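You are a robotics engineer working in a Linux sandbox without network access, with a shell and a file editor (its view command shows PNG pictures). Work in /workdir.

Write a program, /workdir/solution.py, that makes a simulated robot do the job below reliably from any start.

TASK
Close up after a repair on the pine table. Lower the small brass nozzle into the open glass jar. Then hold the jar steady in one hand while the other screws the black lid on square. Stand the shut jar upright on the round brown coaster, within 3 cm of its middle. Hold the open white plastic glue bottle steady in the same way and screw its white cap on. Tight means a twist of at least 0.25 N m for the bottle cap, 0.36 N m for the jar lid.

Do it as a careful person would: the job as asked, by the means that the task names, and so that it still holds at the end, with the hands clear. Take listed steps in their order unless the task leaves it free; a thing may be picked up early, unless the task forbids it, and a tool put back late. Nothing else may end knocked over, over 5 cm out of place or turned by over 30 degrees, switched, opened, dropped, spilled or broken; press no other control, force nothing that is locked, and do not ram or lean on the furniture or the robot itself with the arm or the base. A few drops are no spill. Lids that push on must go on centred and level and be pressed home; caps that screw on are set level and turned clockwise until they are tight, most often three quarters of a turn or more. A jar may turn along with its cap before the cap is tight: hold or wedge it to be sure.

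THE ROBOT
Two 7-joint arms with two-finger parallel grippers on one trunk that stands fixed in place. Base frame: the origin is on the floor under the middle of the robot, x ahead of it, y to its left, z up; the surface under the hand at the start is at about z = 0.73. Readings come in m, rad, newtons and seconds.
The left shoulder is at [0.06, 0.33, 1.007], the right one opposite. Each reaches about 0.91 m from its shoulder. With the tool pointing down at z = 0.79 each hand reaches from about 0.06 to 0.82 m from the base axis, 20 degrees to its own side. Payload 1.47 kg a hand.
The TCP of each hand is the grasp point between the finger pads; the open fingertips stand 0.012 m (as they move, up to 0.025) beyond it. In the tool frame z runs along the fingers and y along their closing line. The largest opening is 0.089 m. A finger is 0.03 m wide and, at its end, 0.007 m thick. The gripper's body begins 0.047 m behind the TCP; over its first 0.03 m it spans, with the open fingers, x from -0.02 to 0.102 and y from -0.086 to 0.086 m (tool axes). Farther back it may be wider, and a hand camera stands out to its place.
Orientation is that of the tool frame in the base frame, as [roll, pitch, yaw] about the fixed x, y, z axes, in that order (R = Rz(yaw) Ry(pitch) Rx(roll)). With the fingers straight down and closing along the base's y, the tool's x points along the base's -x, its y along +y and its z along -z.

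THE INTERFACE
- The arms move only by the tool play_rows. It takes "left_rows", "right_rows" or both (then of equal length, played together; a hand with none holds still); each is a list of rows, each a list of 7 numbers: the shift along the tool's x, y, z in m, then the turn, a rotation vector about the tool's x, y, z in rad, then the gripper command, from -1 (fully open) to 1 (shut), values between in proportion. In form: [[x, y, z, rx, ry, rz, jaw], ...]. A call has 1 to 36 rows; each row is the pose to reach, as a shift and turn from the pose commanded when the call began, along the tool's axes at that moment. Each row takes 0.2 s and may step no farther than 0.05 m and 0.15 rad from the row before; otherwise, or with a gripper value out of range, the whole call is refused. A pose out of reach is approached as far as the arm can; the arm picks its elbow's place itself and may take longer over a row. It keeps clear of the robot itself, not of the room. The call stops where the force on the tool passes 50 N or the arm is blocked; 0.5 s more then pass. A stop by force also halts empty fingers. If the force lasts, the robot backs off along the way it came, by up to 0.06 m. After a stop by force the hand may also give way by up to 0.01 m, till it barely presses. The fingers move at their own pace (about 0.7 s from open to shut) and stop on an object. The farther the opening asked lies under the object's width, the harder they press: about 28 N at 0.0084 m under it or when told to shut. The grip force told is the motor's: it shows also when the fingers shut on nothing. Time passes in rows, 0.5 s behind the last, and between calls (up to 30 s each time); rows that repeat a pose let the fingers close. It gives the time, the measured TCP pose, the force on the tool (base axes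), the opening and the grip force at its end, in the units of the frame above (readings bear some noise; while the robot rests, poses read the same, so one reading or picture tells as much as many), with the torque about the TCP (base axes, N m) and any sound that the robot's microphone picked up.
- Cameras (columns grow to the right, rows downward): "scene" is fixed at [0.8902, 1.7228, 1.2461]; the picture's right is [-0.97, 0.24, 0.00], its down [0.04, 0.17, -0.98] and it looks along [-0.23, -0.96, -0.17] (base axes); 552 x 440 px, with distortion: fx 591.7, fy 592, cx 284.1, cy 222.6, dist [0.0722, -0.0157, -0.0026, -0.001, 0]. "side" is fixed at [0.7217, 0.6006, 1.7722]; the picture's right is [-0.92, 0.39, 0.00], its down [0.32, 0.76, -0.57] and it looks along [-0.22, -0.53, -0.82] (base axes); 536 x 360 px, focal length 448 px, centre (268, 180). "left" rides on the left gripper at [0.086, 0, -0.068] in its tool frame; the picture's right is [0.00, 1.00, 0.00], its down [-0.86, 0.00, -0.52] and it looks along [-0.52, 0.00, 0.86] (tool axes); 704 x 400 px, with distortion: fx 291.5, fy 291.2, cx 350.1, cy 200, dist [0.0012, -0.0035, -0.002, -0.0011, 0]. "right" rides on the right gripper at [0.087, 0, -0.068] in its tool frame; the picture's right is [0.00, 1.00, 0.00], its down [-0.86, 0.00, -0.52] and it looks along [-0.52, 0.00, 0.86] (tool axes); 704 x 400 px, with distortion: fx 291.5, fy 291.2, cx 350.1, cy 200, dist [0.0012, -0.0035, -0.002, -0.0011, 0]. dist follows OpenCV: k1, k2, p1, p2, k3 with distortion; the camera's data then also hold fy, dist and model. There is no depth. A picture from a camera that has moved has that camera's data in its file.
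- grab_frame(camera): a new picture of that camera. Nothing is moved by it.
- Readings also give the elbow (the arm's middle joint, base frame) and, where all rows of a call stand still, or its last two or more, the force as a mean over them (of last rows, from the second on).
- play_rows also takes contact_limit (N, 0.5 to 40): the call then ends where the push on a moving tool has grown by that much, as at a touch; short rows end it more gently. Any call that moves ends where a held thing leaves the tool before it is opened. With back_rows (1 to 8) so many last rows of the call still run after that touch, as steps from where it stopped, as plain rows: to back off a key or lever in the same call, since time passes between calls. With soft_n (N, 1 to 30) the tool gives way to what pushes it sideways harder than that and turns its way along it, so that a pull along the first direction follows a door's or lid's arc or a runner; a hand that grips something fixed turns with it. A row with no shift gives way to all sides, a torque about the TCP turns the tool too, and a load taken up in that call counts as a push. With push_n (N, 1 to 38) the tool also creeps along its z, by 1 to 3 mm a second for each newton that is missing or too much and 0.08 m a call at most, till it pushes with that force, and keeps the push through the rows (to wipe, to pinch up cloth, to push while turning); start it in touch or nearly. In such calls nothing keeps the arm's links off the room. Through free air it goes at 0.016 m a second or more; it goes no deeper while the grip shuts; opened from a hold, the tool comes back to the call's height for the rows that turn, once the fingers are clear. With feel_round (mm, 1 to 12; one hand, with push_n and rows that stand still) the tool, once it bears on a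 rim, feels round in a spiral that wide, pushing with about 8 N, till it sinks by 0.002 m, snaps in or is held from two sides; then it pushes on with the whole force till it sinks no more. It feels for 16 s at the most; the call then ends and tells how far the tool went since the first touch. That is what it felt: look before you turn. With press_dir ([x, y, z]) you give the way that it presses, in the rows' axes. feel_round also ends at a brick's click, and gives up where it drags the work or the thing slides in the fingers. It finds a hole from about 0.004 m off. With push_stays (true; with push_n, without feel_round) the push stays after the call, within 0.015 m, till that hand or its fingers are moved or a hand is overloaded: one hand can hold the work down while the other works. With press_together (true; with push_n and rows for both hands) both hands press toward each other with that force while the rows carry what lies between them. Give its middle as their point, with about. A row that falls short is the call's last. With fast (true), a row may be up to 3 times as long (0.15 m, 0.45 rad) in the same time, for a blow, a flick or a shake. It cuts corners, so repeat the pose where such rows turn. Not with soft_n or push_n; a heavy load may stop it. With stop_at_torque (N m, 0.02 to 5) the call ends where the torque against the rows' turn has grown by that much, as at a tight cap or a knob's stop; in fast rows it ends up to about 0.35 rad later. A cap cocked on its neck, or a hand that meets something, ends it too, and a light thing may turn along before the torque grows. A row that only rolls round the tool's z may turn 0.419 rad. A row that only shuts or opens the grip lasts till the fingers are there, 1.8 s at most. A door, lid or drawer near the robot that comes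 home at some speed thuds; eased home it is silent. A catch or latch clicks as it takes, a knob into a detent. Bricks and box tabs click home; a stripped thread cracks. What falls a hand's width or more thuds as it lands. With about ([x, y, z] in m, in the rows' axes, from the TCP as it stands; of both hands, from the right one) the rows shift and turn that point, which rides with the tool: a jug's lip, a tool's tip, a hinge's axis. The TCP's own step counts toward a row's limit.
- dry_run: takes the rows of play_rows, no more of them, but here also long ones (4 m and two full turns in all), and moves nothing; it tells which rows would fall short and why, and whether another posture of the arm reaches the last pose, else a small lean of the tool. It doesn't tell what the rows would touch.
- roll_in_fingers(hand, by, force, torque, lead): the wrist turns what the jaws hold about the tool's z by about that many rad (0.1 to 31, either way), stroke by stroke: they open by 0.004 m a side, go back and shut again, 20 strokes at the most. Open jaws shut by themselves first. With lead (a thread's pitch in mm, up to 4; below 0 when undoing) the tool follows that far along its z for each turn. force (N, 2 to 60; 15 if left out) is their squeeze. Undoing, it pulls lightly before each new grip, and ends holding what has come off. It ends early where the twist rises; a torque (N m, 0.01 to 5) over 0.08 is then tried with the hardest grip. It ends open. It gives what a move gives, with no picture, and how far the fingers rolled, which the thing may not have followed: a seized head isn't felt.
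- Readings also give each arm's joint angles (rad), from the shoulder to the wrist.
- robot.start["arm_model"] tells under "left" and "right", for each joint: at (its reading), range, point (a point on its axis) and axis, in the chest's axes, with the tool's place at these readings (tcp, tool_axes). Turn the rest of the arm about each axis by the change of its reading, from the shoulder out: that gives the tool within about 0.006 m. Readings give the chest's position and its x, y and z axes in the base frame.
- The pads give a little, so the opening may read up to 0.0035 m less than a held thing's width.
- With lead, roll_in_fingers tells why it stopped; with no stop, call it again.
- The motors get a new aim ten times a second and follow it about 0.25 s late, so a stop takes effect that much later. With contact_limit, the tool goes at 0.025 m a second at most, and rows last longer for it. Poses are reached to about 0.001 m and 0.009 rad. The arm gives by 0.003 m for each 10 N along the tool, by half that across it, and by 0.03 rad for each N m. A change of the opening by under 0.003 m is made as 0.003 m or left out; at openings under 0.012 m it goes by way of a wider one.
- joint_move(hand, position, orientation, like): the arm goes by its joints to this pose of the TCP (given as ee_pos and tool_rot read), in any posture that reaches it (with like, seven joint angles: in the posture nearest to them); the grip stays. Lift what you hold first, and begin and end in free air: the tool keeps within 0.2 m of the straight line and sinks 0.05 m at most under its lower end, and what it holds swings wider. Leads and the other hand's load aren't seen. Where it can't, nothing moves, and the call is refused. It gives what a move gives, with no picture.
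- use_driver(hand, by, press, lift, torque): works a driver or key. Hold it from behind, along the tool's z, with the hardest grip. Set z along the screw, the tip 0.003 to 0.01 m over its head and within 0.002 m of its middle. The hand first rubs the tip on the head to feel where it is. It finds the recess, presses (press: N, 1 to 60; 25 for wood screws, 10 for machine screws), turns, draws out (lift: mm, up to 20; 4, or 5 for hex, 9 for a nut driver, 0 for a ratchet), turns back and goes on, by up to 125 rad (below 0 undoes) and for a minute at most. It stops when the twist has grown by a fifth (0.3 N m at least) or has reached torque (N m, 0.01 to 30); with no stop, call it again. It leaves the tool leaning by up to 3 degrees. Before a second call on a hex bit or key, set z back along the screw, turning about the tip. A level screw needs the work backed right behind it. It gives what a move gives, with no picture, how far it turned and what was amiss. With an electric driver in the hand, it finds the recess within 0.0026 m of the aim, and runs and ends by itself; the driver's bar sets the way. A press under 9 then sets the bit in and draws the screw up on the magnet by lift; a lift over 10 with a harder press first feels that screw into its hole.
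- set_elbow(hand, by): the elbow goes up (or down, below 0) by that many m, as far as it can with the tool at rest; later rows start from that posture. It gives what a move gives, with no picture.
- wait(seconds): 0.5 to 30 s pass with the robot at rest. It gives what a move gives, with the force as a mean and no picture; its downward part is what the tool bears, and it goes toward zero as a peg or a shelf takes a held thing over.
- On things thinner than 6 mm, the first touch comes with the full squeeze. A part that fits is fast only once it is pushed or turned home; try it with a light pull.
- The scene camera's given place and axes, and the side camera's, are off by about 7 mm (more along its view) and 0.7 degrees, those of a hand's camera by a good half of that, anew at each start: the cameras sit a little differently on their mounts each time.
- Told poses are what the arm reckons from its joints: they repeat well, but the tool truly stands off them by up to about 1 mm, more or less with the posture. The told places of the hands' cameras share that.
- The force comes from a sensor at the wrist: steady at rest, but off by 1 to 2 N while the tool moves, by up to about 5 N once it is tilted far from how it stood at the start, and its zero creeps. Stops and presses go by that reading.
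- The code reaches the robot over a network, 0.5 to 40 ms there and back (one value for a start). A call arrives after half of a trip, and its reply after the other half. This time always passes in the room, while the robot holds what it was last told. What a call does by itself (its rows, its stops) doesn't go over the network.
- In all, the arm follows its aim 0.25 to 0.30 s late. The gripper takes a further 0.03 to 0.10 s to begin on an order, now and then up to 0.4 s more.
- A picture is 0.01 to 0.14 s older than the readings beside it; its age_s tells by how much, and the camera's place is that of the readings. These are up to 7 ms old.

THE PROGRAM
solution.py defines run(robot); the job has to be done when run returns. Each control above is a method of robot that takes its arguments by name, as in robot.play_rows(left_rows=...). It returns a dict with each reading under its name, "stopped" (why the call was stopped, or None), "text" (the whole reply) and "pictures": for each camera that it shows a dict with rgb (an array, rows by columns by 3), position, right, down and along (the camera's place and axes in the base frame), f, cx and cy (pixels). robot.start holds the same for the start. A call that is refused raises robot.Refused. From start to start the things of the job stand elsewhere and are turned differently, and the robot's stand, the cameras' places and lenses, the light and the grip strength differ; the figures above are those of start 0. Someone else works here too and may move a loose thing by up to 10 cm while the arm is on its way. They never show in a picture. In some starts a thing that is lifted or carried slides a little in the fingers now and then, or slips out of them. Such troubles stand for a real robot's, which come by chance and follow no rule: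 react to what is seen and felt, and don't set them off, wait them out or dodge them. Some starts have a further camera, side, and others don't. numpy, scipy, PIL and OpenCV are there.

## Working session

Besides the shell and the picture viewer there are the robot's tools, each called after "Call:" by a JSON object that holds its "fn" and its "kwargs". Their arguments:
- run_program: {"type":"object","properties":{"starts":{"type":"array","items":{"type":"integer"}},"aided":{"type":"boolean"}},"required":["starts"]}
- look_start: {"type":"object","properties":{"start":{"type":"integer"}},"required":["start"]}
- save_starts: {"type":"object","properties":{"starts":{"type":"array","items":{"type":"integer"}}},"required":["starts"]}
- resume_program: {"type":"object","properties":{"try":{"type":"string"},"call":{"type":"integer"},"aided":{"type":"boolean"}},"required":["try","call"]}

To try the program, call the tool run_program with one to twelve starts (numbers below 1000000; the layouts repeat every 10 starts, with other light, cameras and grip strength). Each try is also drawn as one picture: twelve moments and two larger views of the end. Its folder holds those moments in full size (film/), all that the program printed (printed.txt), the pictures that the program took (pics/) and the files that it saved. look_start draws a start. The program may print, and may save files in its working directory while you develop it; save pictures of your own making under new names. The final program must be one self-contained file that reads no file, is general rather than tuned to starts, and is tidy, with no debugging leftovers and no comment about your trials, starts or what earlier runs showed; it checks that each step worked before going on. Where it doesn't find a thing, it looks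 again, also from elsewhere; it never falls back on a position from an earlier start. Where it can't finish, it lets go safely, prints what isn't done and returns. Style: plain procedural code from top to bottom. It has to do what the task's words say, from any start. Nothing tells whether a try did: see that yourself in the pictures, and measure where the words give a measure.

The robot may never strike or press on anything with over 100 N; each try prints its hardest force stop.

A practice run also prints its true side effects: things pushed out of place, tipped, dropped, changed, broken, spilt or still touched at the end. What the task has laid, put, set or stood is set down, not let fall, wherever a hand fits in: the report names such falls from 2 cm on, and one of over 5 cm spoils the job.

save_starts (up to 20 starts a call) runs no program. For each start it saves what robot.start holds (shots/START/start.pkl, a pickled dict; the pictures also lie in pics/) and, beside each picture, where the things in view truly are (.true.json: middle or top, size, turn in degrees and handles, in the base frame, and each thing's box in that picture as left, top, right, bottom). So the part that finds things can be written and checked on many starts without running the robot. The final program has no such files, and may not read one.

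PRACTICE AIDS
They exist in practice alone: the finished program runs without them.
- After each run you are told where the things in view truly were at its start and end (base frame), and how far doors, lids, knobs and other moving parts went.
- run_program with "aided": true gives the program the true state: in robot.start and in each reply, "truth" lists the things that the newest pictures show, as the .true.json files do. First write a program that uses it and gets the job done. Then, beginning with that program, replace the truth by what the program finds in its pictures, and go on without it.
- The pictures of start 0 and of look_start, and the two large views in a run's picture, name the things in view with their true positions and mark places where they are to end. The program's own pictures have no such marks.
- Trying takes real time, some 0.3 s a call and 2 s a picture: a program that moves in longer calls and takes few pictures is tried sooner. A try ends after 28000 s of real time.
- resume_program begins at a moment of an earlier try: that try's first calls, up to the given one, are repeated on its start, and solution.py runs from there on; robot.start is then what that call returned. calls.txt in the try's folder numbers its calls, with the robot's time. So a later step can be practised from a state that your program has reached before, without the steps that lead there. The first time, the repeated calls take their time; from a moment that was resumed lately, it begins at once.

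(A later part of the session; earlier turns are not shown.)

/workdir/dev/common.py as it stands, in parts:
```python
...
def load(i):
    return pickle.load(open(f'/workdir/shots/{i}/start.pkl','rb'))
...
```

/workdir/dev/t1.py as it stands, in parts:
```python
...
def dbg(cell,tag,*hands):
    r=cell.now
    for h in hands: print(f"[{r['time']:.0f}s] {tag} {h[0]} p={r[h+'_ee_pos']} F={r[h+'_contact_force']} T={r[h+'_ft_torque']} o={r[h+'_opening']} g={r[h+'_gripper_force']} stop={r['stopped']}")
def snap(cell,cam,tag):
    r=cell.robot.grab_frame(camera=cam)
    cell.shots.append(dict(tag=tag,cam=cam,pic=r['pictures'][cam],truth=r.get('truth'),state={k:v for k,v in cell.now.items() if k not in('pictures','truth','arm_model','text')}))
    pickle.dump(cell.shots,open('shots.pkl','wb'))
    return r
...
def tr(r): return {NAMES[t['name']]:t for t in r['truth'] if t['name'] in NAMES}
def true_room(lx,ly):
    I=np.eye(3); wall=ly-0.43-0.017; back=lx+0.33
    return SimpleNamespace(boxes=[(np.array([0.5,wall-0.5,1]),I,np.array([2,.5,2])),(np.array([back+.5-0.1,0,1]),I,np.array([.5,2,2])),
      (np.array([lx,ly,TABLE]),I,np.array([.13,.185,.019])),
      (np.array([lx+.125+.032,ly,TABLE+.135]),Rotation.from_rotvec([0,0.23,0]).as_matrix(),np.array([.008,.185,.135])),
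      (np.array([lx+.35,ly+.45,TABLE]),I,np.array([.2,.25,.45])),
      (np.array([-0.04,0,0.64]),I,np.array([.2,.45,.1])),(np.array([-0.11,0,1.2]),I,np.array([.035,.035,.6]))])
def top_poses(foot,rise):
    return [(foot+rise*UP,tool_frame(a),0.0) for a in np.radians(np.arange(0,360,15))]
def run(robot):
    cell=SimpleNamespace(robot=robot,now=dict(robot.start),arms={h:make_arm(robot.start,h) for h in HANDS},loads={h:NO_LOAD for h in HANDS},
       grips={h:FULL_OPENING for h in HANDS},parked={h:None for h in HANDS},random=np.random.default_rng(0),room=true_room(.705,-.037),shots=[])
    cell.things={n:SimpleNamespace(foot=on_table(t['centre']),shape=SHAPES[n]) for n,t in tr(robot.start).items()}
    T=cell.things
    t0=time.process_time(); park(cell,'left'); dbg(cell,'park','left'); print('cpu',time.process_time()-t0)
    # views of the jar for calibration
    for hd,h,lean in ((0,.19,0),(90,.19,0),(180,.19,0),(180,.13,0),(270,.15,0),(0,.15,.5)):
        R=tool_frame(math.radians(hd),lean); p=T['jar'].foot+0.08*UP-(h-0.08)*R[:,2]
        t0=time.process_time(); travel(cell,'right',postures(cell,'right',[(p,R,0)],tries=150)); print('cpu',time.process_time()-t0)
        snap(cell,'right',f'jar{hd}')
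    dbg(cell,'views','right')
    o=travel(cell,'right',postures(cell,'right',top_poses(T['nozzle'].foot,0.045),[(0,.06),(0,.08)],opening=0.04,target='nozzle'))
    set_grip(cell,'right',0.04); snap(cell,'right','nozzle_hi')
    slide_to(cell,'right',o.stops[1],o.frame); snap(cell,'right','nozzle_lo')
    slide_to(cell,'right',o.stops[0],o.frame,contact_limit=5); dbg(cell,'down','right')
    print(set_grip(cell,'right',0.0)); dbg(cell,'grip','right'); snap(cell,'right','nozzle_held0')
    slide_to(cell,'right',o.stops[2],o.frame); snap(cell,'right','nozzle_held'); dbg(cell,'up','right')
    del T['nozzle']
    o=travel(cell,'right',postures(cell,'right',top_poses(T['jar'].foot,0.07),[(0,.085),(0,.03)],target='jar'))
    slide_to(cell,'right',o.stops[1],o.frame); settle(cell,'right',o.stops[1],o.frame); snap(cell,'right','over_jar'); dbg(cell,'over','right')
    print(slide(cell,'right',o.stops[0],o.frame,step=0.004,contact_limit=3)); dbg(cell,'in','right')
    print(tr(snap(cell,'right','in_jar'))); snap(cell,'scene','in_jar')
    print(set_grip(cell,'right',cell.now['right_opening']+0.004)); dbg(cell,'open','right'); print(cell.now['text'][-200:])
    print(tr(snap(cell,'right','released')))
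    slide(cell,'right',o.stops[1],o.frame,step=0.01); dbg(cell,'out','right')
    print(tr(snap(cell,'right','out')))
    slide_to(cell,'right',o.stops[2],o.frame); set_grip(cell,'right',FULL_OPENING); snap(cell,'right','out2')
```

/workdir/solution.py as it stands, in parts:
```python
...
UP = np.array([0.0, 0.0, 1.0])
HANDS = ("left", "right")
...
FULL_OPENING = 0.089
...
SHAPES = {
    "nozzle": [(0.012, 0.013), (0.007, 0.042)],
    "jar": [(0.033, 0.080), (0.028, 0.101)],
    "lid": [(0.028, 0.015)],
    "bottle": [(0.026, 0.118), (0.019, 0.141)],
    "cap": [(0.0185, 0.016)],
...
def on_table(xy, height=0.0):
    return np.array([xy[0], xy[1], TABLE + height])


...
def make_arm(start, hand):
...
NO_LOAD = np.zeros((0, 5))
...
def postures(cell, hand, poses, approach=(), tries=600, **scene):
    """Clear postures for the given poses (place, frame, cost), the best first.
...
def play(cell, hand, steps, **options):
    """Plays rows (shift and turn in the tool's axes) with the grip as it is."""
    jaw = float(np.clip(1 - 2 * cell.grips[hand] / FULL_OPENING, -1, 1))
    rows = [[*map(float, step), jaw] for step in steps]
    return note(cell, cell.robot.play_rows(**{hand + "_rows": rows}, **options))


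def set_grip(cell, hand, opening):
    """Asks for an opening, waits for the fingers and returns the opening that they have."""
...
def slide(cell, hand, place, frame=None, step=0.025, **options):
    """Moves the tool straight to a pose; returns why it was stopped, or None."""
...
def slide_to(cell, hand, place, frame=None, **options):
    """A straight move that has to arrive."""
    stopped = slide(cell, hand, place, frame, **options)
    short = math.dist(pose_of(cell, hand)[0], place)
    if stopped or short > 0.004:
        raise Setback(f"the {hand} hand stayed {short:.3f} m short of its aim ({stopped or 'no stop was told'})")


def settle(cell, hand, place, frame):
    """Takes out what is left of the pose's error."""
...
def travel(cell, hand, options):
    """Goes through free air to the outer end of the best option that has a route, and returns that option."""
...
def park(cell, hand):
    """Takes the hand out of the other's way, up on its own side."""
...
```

Call:
{"fn": "run_program", "kwargs": {"starts": [0], "aided": true}}

```text
start 0: the program ran to its end; ended at 48 s after 40 calls; force stops 0; side effects: none; picture: runs/004_start0/film.png
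truly, at the start (base frame, m): spray nozzle middle [0.31, -0.048, 0.751], turned -103.0 degrees; jar of fittings middle [0.447, 0.036, 0.779], turned 4.0 degrees; coaster middle [0.877, -0.316, 0.734], turned 12.0 degrees; wood glue bottle middle [0.653, 0.221, 0.799], turned -136.0 degrees; bottle cap middle [0.39, 0.359, 0.738], turned -90.0 degrees; jar lid middle [0.39, 0.159, 0.737], turned -90.0 degrees
truly, at the end (base frame, m): spray nozzle middle [0.437, 0.022, 0.755], turned -102.0 degrees; jar of fittings middle [0.447, 0.035, 0.779], turned 2.0 degrees; coaster middle [0.877, -0.316, 0.734], turned 12.0 degrees; wood glue bottle middle [0.653, 0.221, 0.799], turned -136.0 degrees; jar lid middle [0.39, 0.159, 0.737], turned -90.0 degrees; laptop space bar middle [0.677, 0.002, 0.747], slid to -0.0 (shut 0.0, open 0.002); laptop v key middle [0.696, 0.031, 0.747], slid to -0.0 (shut 0.0, open 0.002); laptop c key middle [0.695, 0.05, 0.747], slid to -0.0 (shut 0.0, open 0.002); laptop b key middle [0.696, 0.012, 0.747], slid to -0.0 (shut 0.0, open 0.002); laptop x key middle [0.695, 0.069, 0.747], slid to -0.0 (shut 0.0, open 0.002); laptop n key middle [0.696, -0.007, 0.747], slid to -0.0 (shut 0.0, open 0.002); laptop z key middle [0.695, 0.088, 0.747], slid to -0.0 (shut 0.0, open 0.002); laptop m key middle [0.697, -0.026, 0.747], slid to -0.0 (shut 0.0, open 0.002); laptop comma key middle [0.697, -0.045, 0.747], slid to -0.0 (shut 0.0, open 0.002); laptop f key middle [0.715, 0.036, 0.747], slid to -0.0 (shut 0.0, open 0.002); laptop d key middle [0.714, 0.055, 0.747], slid to -0.0 (shut 0.0, open 0.002)
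truly, parts that move: laptop space bar slides from 0 (shut) to 2 (open) mm: -0 at the start, -0 to -0 on the way, -0 at the end; laptop c key slides from 0 (shut) to 2 (open) mm: -0 at the start, -0 to -0 on the way, -0 at the end; laptop v key slides from 0 (shut) to 2 (open) mm: -0 at the start, -0 to -0 on the way, -0 at the end; laptop x key slides from 0 (shut) to 2 (open) mm: -0 at the start, -0 to -0 on the way, -0 at the end; laptop b key slides from 0 (shut) to 2 (open) mm: -0 at the start, -0 to -0 on the way, -0 at the end; laptop z key slides from 0 (shut) to 2 (open) mm: -0 at the start, -0 to -0 on the way, -0 at the end; laptop n key slides from 0 (shut) to 2 (open) mm: -0 at the start, -0 to -0 on the way, -0 at the end; laptop m key slides from 0 (shut) to 2 (open) mm: -0 at the start, -0 to -0 on the way, -0 at the end
'centre': [0.447, 0.036, 0.779], 'size': [0.066, 0.066, 0.098], 'yaw': 4.0, 'tilt': 0, 'foot_top_z': [0.73, 0.828]}, 'coaster': {'name': 'coaster', 'centre': [0.877, -0.316, 0.734], 'size': [0.1, 0.1, 0.008], 'yaw': 12.0, 'tilt': 0, 'foot_top_z': [0.73, 0.738]}, 'bottle': {'name': 'wood glue bottle', 'centre': [0.653, 0.221, 0.799], 'size': [0.052, 0.052, 0.138], 'yaw': -136.0, 'tilt': 0, 'foot_top_z': [0.73, 0.868]}, 'lid': {'name': 'jar lid', 'centre': [0.39, 0.159, 0.737], 'size': [0.056, 0.056, 0.015], 'yaw': -90.0, 'tilt': 0, 'foot_top_z': [0.73, 0.745]}}
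0.0192
[44s] open r p=[0.4474, 0.0365, 0.8456] F=[0.3, 0.1, 0.4] T=[0.12, -0.05, 0.02] o=0.0192 g=0.2 stop=None
bow: [0.1661, -0.2241, 1.2638]
right joints allow a turn about the tool's z of: [5.236, -1.571]
chest position: [-0.0001, 0.0001, 1.007]
chest axes: [[1.0, 0.0, 0.0], [0.0, 1.0, 0.0], [0.0, 0.0, 1.0]]
{'nozzle': {'name': 'spray nozzle', 'centre': [0.448, 0.036, 0.821], 'size': [0.021, 0.024, 0.042], 'yaw': -102.0, 'tilt': 0, 'foot_top_z': [0.8, 0.842]}, 'jar': {'name': 'jar of fittings', 'centre': [0.447, 0.036, 0.779], 'size': [0.066, 0.066, 0.098], 'yaw': 4.0, 'tilt': 0, 'foot_top_z': [0.73, 0.828]}, 'coaster': {'name': 'coaster', 'centre': [0.877, -0.316, 0.734], 'size': [0.1, 0.1, 0.008], 'yaw': 12.0, 'tilt': 0, 'foot_top_z': [0.73, 0.738]}, 'bottle': {'name': 'wood glue bottle', 'centre': [0.653, 0.221, 0.799], 'size': [0.052, 0.052, 0.138], 'yaw': -136.0, 'tilt': 0, 'foot_top_z': [0.73, 0.868]}, 'lid': {'name': 'jar lid', 'centre': [0.39, 0.159, 0.737], 'size': [0.056, 0.056, 0.015], 'yaw': -90.0, 'tilt': 0, 'foot_top_z': [0.73, 0.745]}}
[45s] out r p=[0.446, 0.0354, 0.8849] F=[0.4, 0.1, -0.1] T=[-0.01, 0.05, 0.01] o=0.0196 g=0.0 stop=None
{'nozzle': {'name': 'spray nozzle', 'centre': [0.437, 0.022, 0.755], 'size': [0.021, 0.024, 0.042], 'yaw': -102.0, 'tilt': 0, 'foot_top_z': [0.734, 0.776]}, 'jar': {'name': 'jar of fittings', 'centre': [0.447, 0.035, 0.779], 'size': [0.066, 0.066, 0.098], 'yaw': 2.0, 'tilt': 0, 'foot_top_z': [0.73, 0.828]}, 'coaster': {'name': 'coaster', 'centre': [0.877, -0.316, 0.734], 'size': [0.1, 0.1, 0.008], 'yaw': 12.0, 'tilt': 0, 'foot_top_z': [0.73, 0.738]}, 'bottle': {'name': 'wood glue bottle', 'centre': [0.653, 0.221, 0.799], 'size': [0.052, 0.052, 0.138], 'yaw': -136.0, 'tilt': 0, 'foot_top_z': [0.73, 0.868]}, 'lid': {'name':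 'jar lid', 'centre': [0.39, 0.159, 0.737], 'size': [0.056, 0.056, 0.015], 'yaw': -90.0, 'tilt': 0, 'foot_top_z': [0.73, 0.745]}}
```

```bash
cd /workdir; grep -v "^{" runs/004_start0/printed.txt | cut -c1-260 | head -24; grep "^{" runs/004_start0/printed.txt | cut -c1-170; cat > dev/sheet.py <<'E'
import sys,pickle,cv2,numpy as np
run,idx=sys.argv[1],sys.argv[2]; cols=int(sys.argv[3]) if len(sys.argv)>3 else 3; sc=float(sys.argv[4]) if len(sys.argv)>4 else 0.75
sh=pickle.load(open(f'/workdir/runs/{run}/shots.pkl','rb'))
idx=range(len(sh)) if idx=='all' else [int(v) for v in idx.split(',')]
t=[]
for i in idx:
    im=sh[i]['pic']['rgb'][:,:,::-1]; c=np.zeros((400,704,3),'u1'); h,w=im.shape[:2]; c[:min(h,400),:min(w,704)]=im[:400,:704]
    c=cv2.resize(c,None,fx=sc,fy=sc,interpolation=cv2.INTER_AREA); cv2.putText(c,f"{i} {sh[i]['cam'][0]} {sh[i]['tag']}",(4,16),0,.55,(0,255,255),1); t.append(c)
while len(t)%cols: t.append(t[0]*0)
cv2.imwrite('/workdir/dev/a.png',np.vstack([np.hstack(t[k:k+cols]) for k in range(0,len(t),cols)]))
E
python3 dev/sheet.py 004_start0 3,5,7,8,10,11,12,13,14
```

```text
[2s] park l p=[0.2993, 0.4499, 1.04] F=[0.1, 0.0, 0.1] T=[0.0, 0.01, 0.0] o=0.0888 g=0.0 stop=None
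cpu 0.2574647729999999
cpu 0.11222698100000006
cpu 0.09055123200000015
cpu 0.10376427899999996
cpu 0.14542135899999997
cpu 0.14770978699999993
cpu 0.1978284400000001
[20s] views r p=[0.4137, 0.0357, 0.8717] F=[-0.9, -0.4, 0.4] T=[0.05, -0.1, 0.05] o=0.0888 g=0.0 stop=None
[30s] down r p=[0.3097, -0.048, 0.7747] F=[0.2, -0.5, 0.4] T=[0.05, 0.03, 0.02] o=0.0404 g=0.0 stop=None
0.016
[31s] grip r p=[0.3102, -0.0474, 0.7757] F=[0.3, -0.2, 0.6] T=[0.04, 0.01, 0.02] o=0.016 g=27.8 stop=None
[33s] up r p=[0.3096, -0.0477, 0.9152] F=[0.4, 0.0, -0.1] T=[0.01, 0.05, 0.01] o=0.016 g=27.9 stop=None
[40s] over r p=[0.4468, 0.0357, 0.8848] F=[0.2, 0.1, -0.2] T=[-0.01, 0.01, 0.0] o=0.016 g=28.5 stop=None
stopped in row 13 (right hand): the force on the tool changed by as much as was asked; the commanded pose now lies on the row's line, as far along as the tool got
[43s] in r p=[0.4474, 0.0363, 0.8454] F=[0.0, -0.4, 0.9] T=[0.04, -0.05, -0.02] o=0.016 g=28.0 stop=stopped in row 13 (right hand): the force on the tool changed by as much as was asked; the commanded pose now lies on the row's line, as far along as the tool g
0.0192
[44s] open r p=[0.4474, 0.0365, 0.8456] F=[0.3, 0.1, 0.4] T=[0.12, -0.05, 0.02] o=0.0192 g=0.2 stop=None
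bow: [0.1661, -0.2241, 1.2638]
right joints allow a turn about the tool's z of: [5.236, -1.571]
chest position: [-0.0001, 0.0001, 1.007]
chest axes: [[1.0, 0.0, 0.0], [0.0, 1.0, 0.0], [0.0, 0.0, 1.0]]
[45s] out r p=[0.446, 0.0354, 0.8849] F=[0.4, 0.1, -0.1] T=[-0.01, 0.05, 0.01] o=0.0196 g=0.0 stop=None
{'nozzle': {'name': 'spray nozzle', 'centre': [0.448, 0.036, 0.821], 'size': [0.021, 0.024, 0.042], 'yaw': -103.0, 'tilt': 0, 'foot_top_z': [0.8, 0.842]}, 'jar': {'name':
{'nozzle': {'name': 'spray nozzle', 'centre': [0.448, 0.036, 0.821], 'size': [0.021, 0.024, 0.042], 'yaw': -102.0, 'tilt': 0, 'foot_top_z': [0.8, 0.842]}, 'jar': {'name':
{'nozzle': {'name': 'spray nozzle', 'centre': [0.437, 0.022, 0.755], 'size': [0.021, 0.024, 0.042], 'yaw': -102.0, 'tilt': 0, 'foot_top_z': [0.734, 0.776]}, 'jar': {'name
```

View /workdir/dev/a.png

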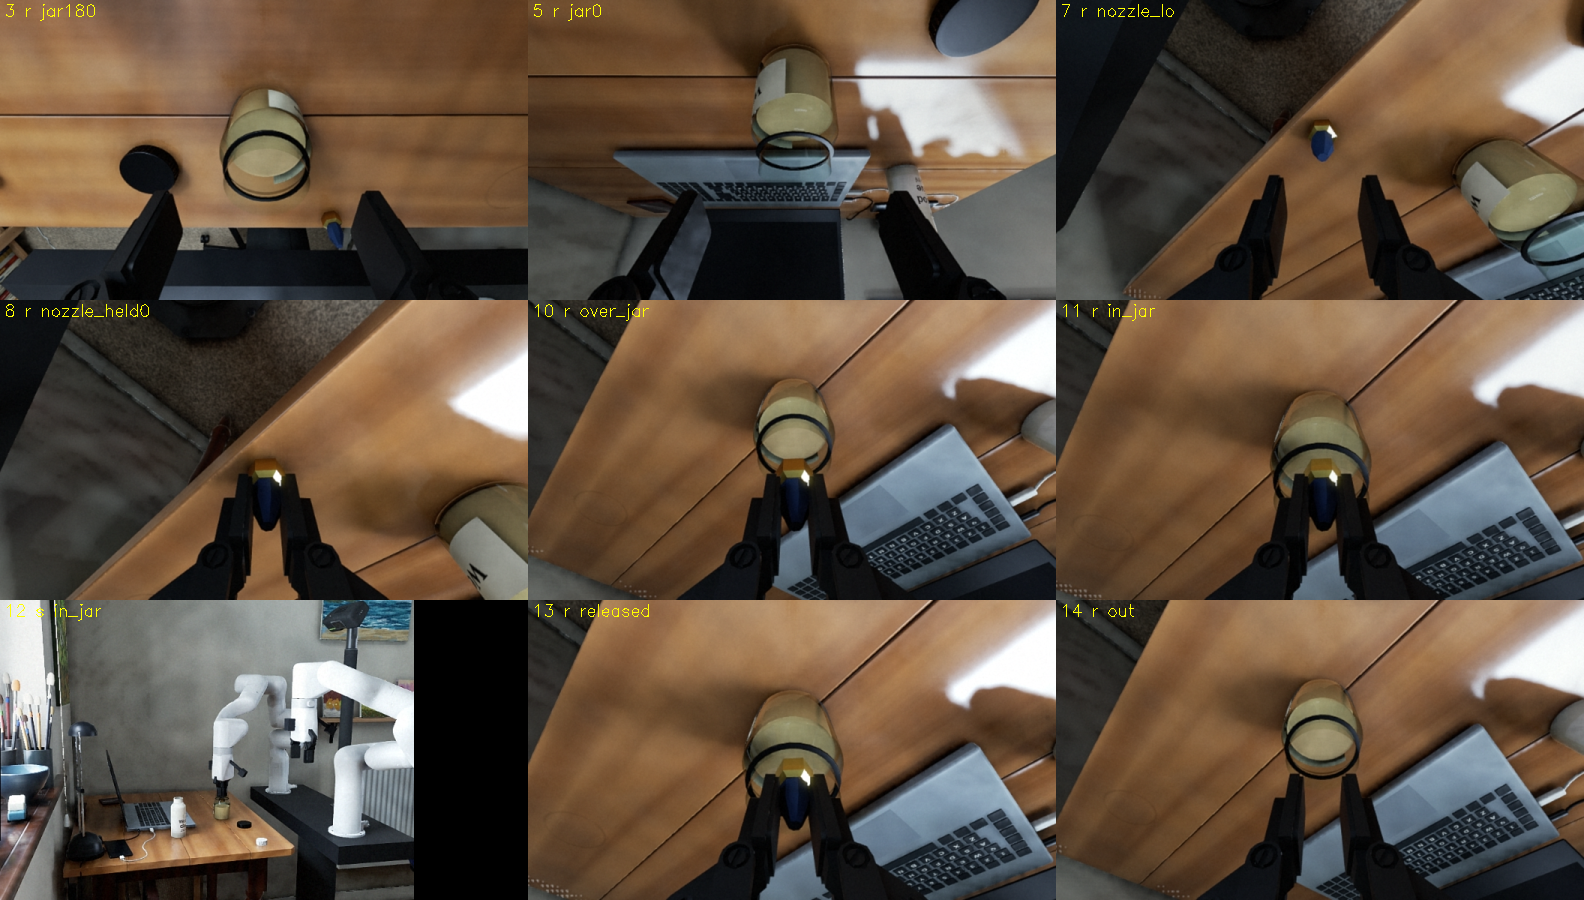

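```bash
cd /workdir; python3 - <<'E'
s=open('dev/t1.py').read()
head=s[:s.index('def run(robot):')]
open('dev/tools.py','w').write(head+'''
def aided_cell(robot,lap):
    cell=SimpleNamespace(robot=robot,now=dict(robot.start),arms={h:make_arm(robot.start,h) for h in HANDS},loads={h:NO_LOAD for h in HANDS},
       grips={h:FULL_OPENING for h in HANDS},parked={h:None for h in HANDS},random=np.random.default_rng(0),room=true_room(*lap),shots=[])
    cell.things={n:SimpleNamespace(foot=on_table(t['centre']),shape=SHAPES[n]) for n,t in tr(robot.start).items()}
    return cell
def where(cell,cam,tag,*names):
    t=tr(snap(cell,cam,tag)); print('  ',tag,*[f"{n} {t[n]['centre']} yaw {t[n]['yaw']} tilt {t[n]['tilt']} z {t[n]['foot_top_z']}" for n in names if n in t]); return t
''')
E
cat > dev/t2.py <<'E'
def run(robot):
    cell=aided_cell(robot,(.705,-.037)); T=cell.things; H='right'
    park(cell,'left')
    o=travel(cell,H,postures(cell,H,top_poses(T['jar'].foot,0.08),[(0,.05),(0,.06)],target='jar',opening=0.01))
    set_grip(cell,H,0.0); slide_to(cell,H,o.stops[1],o.frame); settle(cell,H,o.stops[1],o.frame)
    for depth in (0.005,0.015,0.03):
        set_grip(cell,H,0.0)
        slide(cell,H,on_table(T['jar'].foot,0.098-depth+0.025),o.frame,step=0.004,contact_limit=3); dbg(cell,f'depth {depth}',H)
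        for w in (0.012,0.016,0.020,0.024,0.028):
            got=set_grip(cell,H,w); print('   ask',w,'got',got,cell.now[H+'_gripper_force'])
            if got<w-0.002: break
        where(cell,H,'probe','jar')
    set_grip(cell,H,0.0)
    slide(cell,H,on_table(T['jar'].foot,0.06),o.frame,step=0.004,contact_limit=3); dbg(cell,'deepest',H)
    slide_to(cell,H,o.stops[2],o.frame)
    o=travel(cell,H,postures(cell,H,top_poses(T['nozzle'].foot,0.045),[(0,.06),(0,.08)],opening=0.04,target='nozzle'))
    set_grip(cell,H,0.03)
    for tip in (0.039,0.036,0.033,0.030,0.026):
        p=on_table(T['nozzle'].foot,tip+0.025); slide_to(cell,H,p,o.frame); settle(cell,H,p,o.frame)
        got=set_grip(cell,H,0.0); dbg(cell,f'tip {tip}',H)
        slide_to(cell,H,p+0.003*UP,o.frame); where(cell,H,'lift','nozzle'); slide_to(cell,H,p,o.frame); set_grip(cell,H,0.03)
E
cat src/[1-4]*.py dev/tools.py dev/t2.py > solution.py
```

```text
(no output)
```

Call:
{"fn": "run_program", "kwargs": {"starts": [0], "aided": true}}

```text
start 0: the program crashed; ended at 47 s after 38 calls; force stops 0; side effects: clogged nozzle is still touched; picture: runs/005_start0/film.png
truly, at the start (base frame, m): spray nozzle middle [0.31, -0.048, 0.751], turned -103.0 degrees; jar of fittings middle [0.447, 0.036, 0.779], turned 4.0 degrees; coaster middle [0.877, -0.316, 0.734], turned 12.0 degrees; wood glue bottle middle [0.653, 0.221, 0.799], turned -136.0 degrees; bottle cap middle [0.39, 0.359, 0.738], turned -90.0 degrees; jar lid middle [0.39, 0.159, 0.737], turned -90.0 degrees
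truly, at the end (base frame, m): spray nozzle middle [0.31, -0.047, 0.751], turned -105.0 degrees; jar of fittings middle [0.447, 0.036, 0.779], turned 5.0 degrees; coaster middle [0.877, -0.316, 0.734], turned 12.0 degrees; wood glue bottle middle [0.653, 0.221, 0.799], turned -136.0 degrees; jar lid middle [0.39, 0.159, 0.737], turned -90.0 degrees; bottle cap middle [0.39, 0.359, 0.738], turned -90.0 degrees; laptop space bar middle [0.677, 0.002, 0.747], slid to -0.0 (shut 0.0, open 0.002); laptop comma key middle [0.697, -0.045, 0.747], slid to -0.0 (shut 0.0, open 0.002); laptop m key middle [0.697, -0.026, 0.747], slid to -0.0 (shut 0.0, open 0.002); laptop stop key middle [0.697, -0.064, 0.747], slid to -0.0 (shut 0.0, open 0.002); laptop n key middle [0.696, -0.007, 0.747], slid to -0.0 (shut 0.0, open 0.002); laptop slash key middle [0.698, -0.083, 0.747], slid to -0.0 (shut 0.0, open 0.002); laptop b key middle [0.696, 0.012, 0.747], slid to -0.0 (shut 0.0, open 0.002); laptop v key middle [0.696, 0.031, 0.747], slid to -0.0 (shut 0.0, open 0.002); laptop middle [0.705, -0.037, 0.738], turned -89.0 degrees; laptop c key middle [0.695, 0.05, 0.747], slid to -0.0 (shut 0.0, open 0.002)
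truly, parts that move: laptop space bar slides from 0 (shut) to 2 (open) mm: -0 at the start, -0 to -0 on the way, -0 at the end; laptop c key slides from 0 (shut) to 2 (open) mm: -0 at the start, -0 to -0 on the way, -0 at the end; laptop v key slides from 0 (shut) to 2 (open) mm: -0 at the start, -0 to -0 on the way, -0 at the end; laptop x key slides from 0 (shut) to 2 (open) mm: -0 at the start, -0 to -0 on the way, -0 at the end; laptop b key slides from 0 (shut) to 2 (open) mm: -0 at the start, -0 to -0 on the way, -0 at the end; laptop z key slides from 0 (shut) to 2 (open) mm: -0 at the start, -0 to -0 on the way, -0 at the end; laptop n key slides from 0 (shut) to 2 (open) mm: -0 at the start, -0 to -0 on the way, -0 at the end; laptop m key slides from 0 (shut) to 2 (open) mm: -0 at the start, -0 to -0 on the way, -0 at the end
[10s] depth 0.005 r p=[0.4469, 0.0362, 0.8476] F=[0.3, -0.3, 0.5] T=[0.05, 0.02, 0.03] o=0.0 g=22.0 stop=None
   ask 0.012 got 0.012 0.0
   ask 0.016 got 0.0156 0.1
   ask 0.02 got 0.0192 0.2
   ask 0.024 got 0.0244 0.0
   ask 0.028 got 0.0284 0.1
   probe jar [0.447, 0.036, 0.779] yaw 4.0 tilt 0 z [0.73, 0.828]
[16s] depth 0.015 r p=[0.447, 0.035, 0.8382] F=[0.4, -0.3, 0.7] T=[0.06, 0.04, 0.01] o=0.0 g=20.5 stop=None
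   ask 0.012 got 0.0116 0.1
   ask 0.016 got 0.0148 0.1
   ask 0.02 got 0.0196 0.0
   ask 0.024 got 0.0244 0.1
   ask 0.028 got 0.0284 0.0
   probe jar [0.447, 0.035, 0.779] yaw 5.0 tilt 0 z [0.73, 0.828]
[25s] depth 0.03 r p=[0.4472, 0.0358, 0.8225] F=[-0.1, 0.1, 0.4] T=[-0.01, -0.03, 0.0] o=0.0 g=21.7 stop=None
   ask 0.012 got 0.0116 0.1
   ask 0.016 got 0.0116 0.0
   probe jar [0.447, 0.036, 0.779] yaw 5.0 tilt 0 z [0.73, 0.828]
[34s] deepest r p=[0.4469, 0.0359, 0.8053] F=[0.0, -0.9, 0.7] T=[0.1, 0.02, 0.01] o=0.0 g=22.1 stop=stopped in row 7 (right hand): the force on the tool changed by as much as was asked; the commanded pose now lies on the row's line, as far along as the tool got
[45s] tip 0.039 r p=[0.3108, -0.0472, 0.7943] F=[-0.1, 0.4, 1.4] T=[0.0, -0.06, 0.02] o=0.0056 g=26.5 stop=None
   lift nozzle [0.31, -0.047, 0.751] yaw -105.0 tilt 0 z [0.73, 0.772]
Traceback (most recent call last):
  File "solution.py", line 522, in run
    slide_to(cell,H,p+0.003*UP,o.frame); where(cell,H,'lift','nozzle'); slide_to(cell,H,p,o.frame); set_grip(cell,H,0.03)
                                                                        ~~~~~~~~^^^^^^^^^^^^^^^^^^
  File "solution.py", line 427, in slide_to
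    raise Setback(f"the {hand} hand stayed {short:.3f} m short of its aim ({stopped or 'no stop was told'})")
<run_path>.Setback: the right hand stayed 0.003 m short of its aim (stopped in row 1 (right hand): the held thing left the tool; the commanded pose is now the measured one)
```

```bash
cd /workdir; cut -c1-170 runs/005_start0/printed.txt
```

```text
[10s] depth 0.005 r p=[0.4469, 0.0362, 0.8476] F=[0.3, -0.3, 0.5] T=[0.05, 0.02, 0.03] o=0.0 g=22.0 stop=None
   ask 0.012 got 0.012 0.0
   ask 0.016 got 0.0156 0.1
   ask 0.02 got 0.0192 0.2
   ask 0.024 got 0.0244 0.0
   ask 0.028 got 0.0284 0.1
   probe jar [0.447, 0.036, 0.779] yaw 4.0 tilt 0 z [0.73, 0.828]
[16s] depth 0.015 r p=[0.447, 0.035, 0.8382] F=[0.4, -0.3, 0.7] T=[0.06, 0.04, 0.01] o=0.0 g=20.5 stop=None
   ask 0.012 got 0.0116 0.1
   ask 0.016 got 0.0148 0.1
   ask 0.02 got 0.0196 0.0
   ask 0.024 got 0.0244 0.1
   ask 0.028 got 0.0284 0.0
   probe jar [0.447, 0.035, 0.779] yaw 5.0 tilt 0 z [0.73, 0.828]
[25s] depth 0.03 r p=[0.4472, 0.0358, 0.8225] F=[-0.1, 0.1, 0.4] T=[-0.01, -0.03, 0.0] o=0.0 g=21.7 stop=None
   ask 0.012 got 0.0116 0.1
   ask 0.016 got 0.0116 0.0
   probe jar [0.447, 0.036, 0.779] yaw 5.0 tilt 0 z [0.73, 0.828]
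[34s] deepest r p=[0.4469, 0.0359, 0.8053] F=[0.0, -0.9, 0.7] T=[0.1, 0.02, 0.01] o=0.0 g=22.1 stop=stopped in row 7 (right hand): the force on the tool changed by as muc
[45s] tip 0.039 r p=[0.3108, -0.0472, 0.7943] F=[-0.1, 0.4, 1.4] T=[0.0, -0.06, 0.02] o=0.0056 g=26.5 stop=None
   lift nozzle [0.31, -0.047, 0.751] yaw -105.0 tilt 0 z [0.73, 0.772]
Traceback (most recent call last):
  File "solution.py", line 522, in run
    slide_to(cell,H,p+0.003*UP,o.frame); where(cell,H,'lift','nozzle'); slide_to(cell,H,p,o.frame); set_grip(cell,H,0.03)
                                                                        ~~~~~~~~^^^^^^^^^^^^^^^^^^
  File "solution.py", line 427, in slide_to
    raise Setback(f"the {hand} hand stayed {short:.3f} m short of its aim ({stopped or 'no stop was told'})")
<run_path>.Setback: the right hand stayed 0.003 m short of its aim (stopped in row 1 (right hand): the held thing left the tool; the commanded pose is now the measured on
```

```bash
cd /workdir; cat > dev/t2.py <<'E'
def hold(cell,H,w):
    cell.grips[H]=w; play(cell,H,[np.zeros(6)]*5); return cell.now[H+'_opening']
def run(robot):
    cell=aided_cell(robot,(.705,-.037)); T=cell.things; H='right'
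    park(cell,'left')
    o=travel(cell,H,postures(cell,H,top_poses(T['nozzle'].foot,0.045),[(0,.06),(0,.08)],opening=0.04,target='nozzle'))
    set_grip(cell,H,0.03)
    for tip in (0.034,0.031,0.024,0.018,0.028):
        p=on_table(T['nozzle'].foot,tip+0.025); slide(cell,H,p,o.frame); settle(cell,H,p,o.frame)
        got=hold(cell,H,0.0); dbg(cell,f'tip {tip}',H)
        slide(cell,H,p+0.004*UP,o.frame); dbg(cell,'lifted',H); where(cell,H,'lift','nozzle'); slide(cell,H,p,o.frame)
        if tip!=0.028: hold(cell,H,0.03)
    slide(cell,H,o.stops[2],o.frame); where(cell,H,'up','nozzle'); del T['nozzle']
    o=travel(cell,H,postures(cell,H,top_poses(T['jar'].foot,0.08),[(0,.075),(0,.04)],target='jar',opening=0.01))
    slide_to(cell,H,o.stops[1],o.frame); settle(cell,H,o.stops[1],o.frame)
    for depth in (0.004,0.010,0.016,0.022,0.028,0.034,0.04):
        s=slide(cell,H,on_table(T['jar'].foot,0.098-depth+0.025),o.frame,step=0.002,contact_limit=8); dbg(cell,f'depth {depth}',H)
        if s: break
    where(cell,H,'in','nozzle','jar')
    w=cell.now[H+'_opening']
    for d in (0.004,0.008,0.012):
        print('ask',w+d,'got',hold(cell,H,w+d)); dbg(cell,'open',H); where(cell,H,'rel','nozzle','jar')
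    hold(cell,H,w)
    slide(cell,H,o.stops[1],o.frame); where(cell,H,'out','nozzle','jar')
E
cat src/[1-4]*.py dev/tools.py dev/t2.py > solution.py
```

```text
(no output)
```

Call:
{"fn": "run_program", "kwargs": {"starts": [0], "aided": true}}

```text
start 0: the program crashed; ended at 54 s after 50 calls; force stops 0; side effects: none; picture: runs/006_start0/film.png
truly, at the start (base frame, m): spray nozzle middle [0.31, -0.048, 0.751], turned -103.0 degrees; jar of fittings middle [0.447, 0.036, 0.779], turned 4.0 degrees; coaster middle [0.877, -0.316, 0.734], turned 12.0 degrees; wood glue bottle middle [0.653, 0.221, 0.799], turned -136.0 degrees; bottle cap middle [0.39, 0.359, 0.738], turned -90.0 degrees; jar lid middle [0.39, 0.159, 0.737], turned -90.0 degrees
truly, at the end (base frame, m): spray nozzle middle [0.333, 0.047, 0.739], turned 9.0 degrees; jar of fittings middle [0.447, 0.036, 0.779], turned 4.0 degrees; coaster middle [0.877, -0.316, 0.734], turned 12.0 degrees; wood glue bottle middle [0.653, 0.221, 0.799], turned -136.0 degrees; jar lid middle [0.39, 0.159, 0.737], turned -90.0 degrees; laptop space bar middle [0.677, 0.002, 0.747], slid to -0.0 (shut 0.0, open 0.002); bottle cap middle [0.39, 0.359, 0.738], turned -90.0 degrees; laptop v key middle [0.696, 0.031, 0.747], slid to -0.0 (shut 0.0, open 0.002); laptop b key middle [0.696, 0.012, 0.747], slid to -0.0 (shut 0.0, open 0.002); laptop c key middle [0.695, 0.05, 0.747], slid to -0.0 (shut 0.0, open 0.002); laptop n key middle [0.696, -0.007, 0.747], slid to -0.0 (shut 0.0, open 0.002); laptop x key middle [0.695, 0.069, 0.747], slid to -0.0 (shut 0.0, open 0.002); laptop m key middle [0.697, -0.026, 0.747], slid to -0.0 (shut 0.0, open 0.002); laptop z key middle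 [0.695, 0.088, 0.747], slid to -0.0 (shut 0.0, open 0.002); laptop comma key middle [0.697, -0.045, 0.747], slid to -0.0 (shut 0.0, open 0.002); laptop stop key middle [0.697, -0.064, 0.747], slid to -0.0 (shut 0.0, open 0.002)
truly, parts that move: laptop space bar slides from 0 (shut) to 2 (open) mm: -0 at the start, -0 to -0 on the way, -0 at the end; laptop comma key slides from 0 (shut) to 2 (open) mm: -0 at the start, -0 to -0 on the way, -0 at the end; laptop m key slides from 0 (shut) to 2 (open) mm: -0 at the start, -0 to -0 on the way, -0 at the end; laptop stop key slides from 0 (shut) to 2 (open) mm: -0 at the start, -0 to -0 on the way, -0 at the end; laptop n key slides from 0 (shut) to 2 (open) mm: -0 at the start, -0 to -0 on the way, -0 at the end; laptop slash key slides from 0 (shut) to 2 (open) mm: -0 at the start, -0 to -0 on the way, -0 at the end; laptop b key slides from 0 (shut) to 2 (open) mm: -0 at the start, -0 to -0 on the way, -0 at the end; laptop v key slides from 0 (shut) to 2 (open) mm: -0 at the start, -0 to -0 on the way, -0 at the end
[12s] tip 0.034 r p=[0.3105, -0.0481, 0.7893] F=[0.2, -0.2, 0.5] T=[0.04, 0.02, 0.01] o=0.0092 g=27.7 stop=None
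[13s] lifted r p=[0.3103, -0.0484, 0.7925] F=[0.1, 0.1, -0.2] T=[0.0, 0.01, 0.0] o=0.0092 g=27.8 stop=None
   lift nozzle [0.31, -0.048, 0.754] yaw -104.0 tilt 0 z [0.733, 0.775]
[21s] tip 0.031 r p=[0.3109, -0.0467, 0.7881] F=[-0.4, 0.2, 5.0] T=[-0.04, -0.02, 0.01] o=0.01 g=28.0 stop=None
[22s] lifted r p=[0.309, -0.0498, 0.7882] F=[-0.3, 0.0, 1.3] T=[0.04, -0.02, 0.01] o=0.01 g=27.4 stop=None
   lift nozzle [0.308, -0.049, 0.751] yaw -105.0 tilt 0 z [0.73, 0.772]
[30s] tip 0.024 r p=[0.3103, -0.0479, 0.7786] F=[-0.2, -0.4, 0.3] T=[0.03, -0.03, 0.0] o=0.014 g=27.3 stop=None
[31s] lifted r p=[0.3102, -0.0481, 0.7829] F=[0.1, 0.0, 0.1] T=[0.02, 0.0, 0.0] o=0.014 g=28.4 stop=None
   lift nozzle [0.309, -0.048, 0.756] yaw -105.0 tilt 1 z [0.734, 0.777]
[39s] tip 0.018 r p=[0.3106, -0.0477, 0.7732] F=[0.2, -0.2, 0.1] T=[0.04, 0.02, 0.01] o=0.014 g=27.6 stop=None
[40s] lifted r p=[0.3096, -0.0476, 0.7775] F=[0.2, -0.2, -0.1] T=[0.03, 0.02, 0.0] o=0.014 g=27.0 stop=None
   lift nozzle [0.307, -0.047, 0.755] yaw -104.0 tilt 1 z [0.734, 0.776]
[47s] tip 0.028 r p=[0.3097, -0.0478, 0.7831] F=[-0.2, 0.2, 0.0] T=[-0.04, -0.04, 0.02] o=0.014 g=27.5 stop=None
[48s] lifted r p=[0.3099, -0.0478, 0.7873] F=[-0.2, -0.2, -0.3] T=[0.04, -0.05, 0.0] o=0.014 g=27.4 stop=None
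   lift nozzle [0.308, -0.047, 0.755] yaw -105.0 tilt 1 z [0.734, 0.776]
   up nozzle [0.308, -0.048, 0.883] yaw -105.0 tilt 0 z [0.862, 0.905]
Traceback (most recent call last):
  File "solution.py", line 515, in run
    o=travel(cell,H,postures(cell,H,top_poses(T['jar'].foot,0.08),[(0,.075),(0,.04)],target='jar',opening=0.01))
  File "solution.py", line 459, in travel
    pass_through(cell, hand, route)
    ~~~~~~~~~~~~^^^^^^^^^^^^^^^^^^^
  File "solution.py", line 448, in pass_through
    raise Setback(f"the {hand} arm was stopped on its way ({reply['stopped']})")
<run_path>.Setback: the right arm was stopped on its way (stopped (right hand): the held thing left the tool; the commanded pose is now the measured one)
```

```bash
cd /workdir; cut -c1-150 runs/006_start0/printed.txt | head -24
```

```text
[12s] tip 0.034 r p=[0.3105, -0.0481, 0.7893] F=[0.2, -0.2, 0.5] T=[0.04, 0.02, 0.01] o=0.0092 g=27.7 stop=None
[13s] lifted r p=[0.3103, -0.0484, 0.7925] F=[0.1, 0.1, -0.2] T=[0.0, 0.01, 0.0] o=0.0092 g=27.8 stop=None
   lift nozzle [0.31, -0.048, 0.754] yaw -104.0 tilt 0 z [0.733, 0.775]
[21s] tip 0.031 r p=[0.3109, -0.0467, 0.7881] F=[-0.4, 0.2, 5.0] T=[-0.04, -0.02, 0.01] o=0.01 g=28.0 stop=None
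[22s] lifted r p=[0.309, -0.0498, 0.7882] F=[-0.3, 0.0, 1.3] T=[0.04, -0.02, 0.01] o=0.01 g=27.4 stop=None
   lift nozzle [0.308, -0.049, 0.751] yaw -105.0 tilt 0 z [0.73, 0.772]
[30s] tip 0.024 r p=[0.3103, -0.0479, 0.7786] F=[-0.2, -0.4, 0.3] T=[0.03, -0.03, 0.0] o=0.014 g=27.3 stop=None
[31s] lifted r p=[0.3102, -0.0481, 0.7829] F=[0.1, 0.0, 0.1] T=[0.02, 0.0, 0.0] o=0.014 g=28.4 stop=None
   lift nozzle [0.309, -0.048, 0.756] yaw -105.0 tilt 1 z [0.734, 0.777]
[39s] tip 0.018 r p=[0.3106, -0.0477, 0.7732] F=[0.2, -0.2, 0.1] T=[0.04, 0.02, 0.01] o=0.014 g=27.6 stop=None
[40s] lifted r p=[0.3096, -0.0476, 0.7775] F=[0.2, -0.2, -0.1] T=[0.03, 0.02, 0.0] o=0.014 g=27.0 stop=None
   lift nozzle [0.307, -0.047, 0.755] yaw -104.0 tilt 1 z [0.734, 0.776]
[47s] tip 0.028 r p=[0.3097, -0.0478, 0.7831] F=[-0.2, 0.2, 0.0] T=[-0.04, -0.04, 0.02] o=0.014 g=27.5 stop=None
[48s] lifted r p=[0.3099, -0.0478, 0.7873] F=[-0.2, -0.2, -0.3] T=[0.04, -0.05, 0.0] o=0.014 g=27.4 stop=None
   lift nozzle [0.308, -0.047, 0.755] yaw -105.0 tilt 1 z [0.734, 0.776]
   up nozzle [0.308, -0.048, 0.883] yaw -105.0 tilt 0 z [0.862, 0.905]
Traceback (most recent call last):
  File "solution.py", line 515, in run
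    o=travel(cell,H,postures(cell,H,top_poses(T['jar'].foot,0.08),[(0,.075),(0,.04)],target='jar',opening=0.01))
  File "solution.py", line 459, in travel
```

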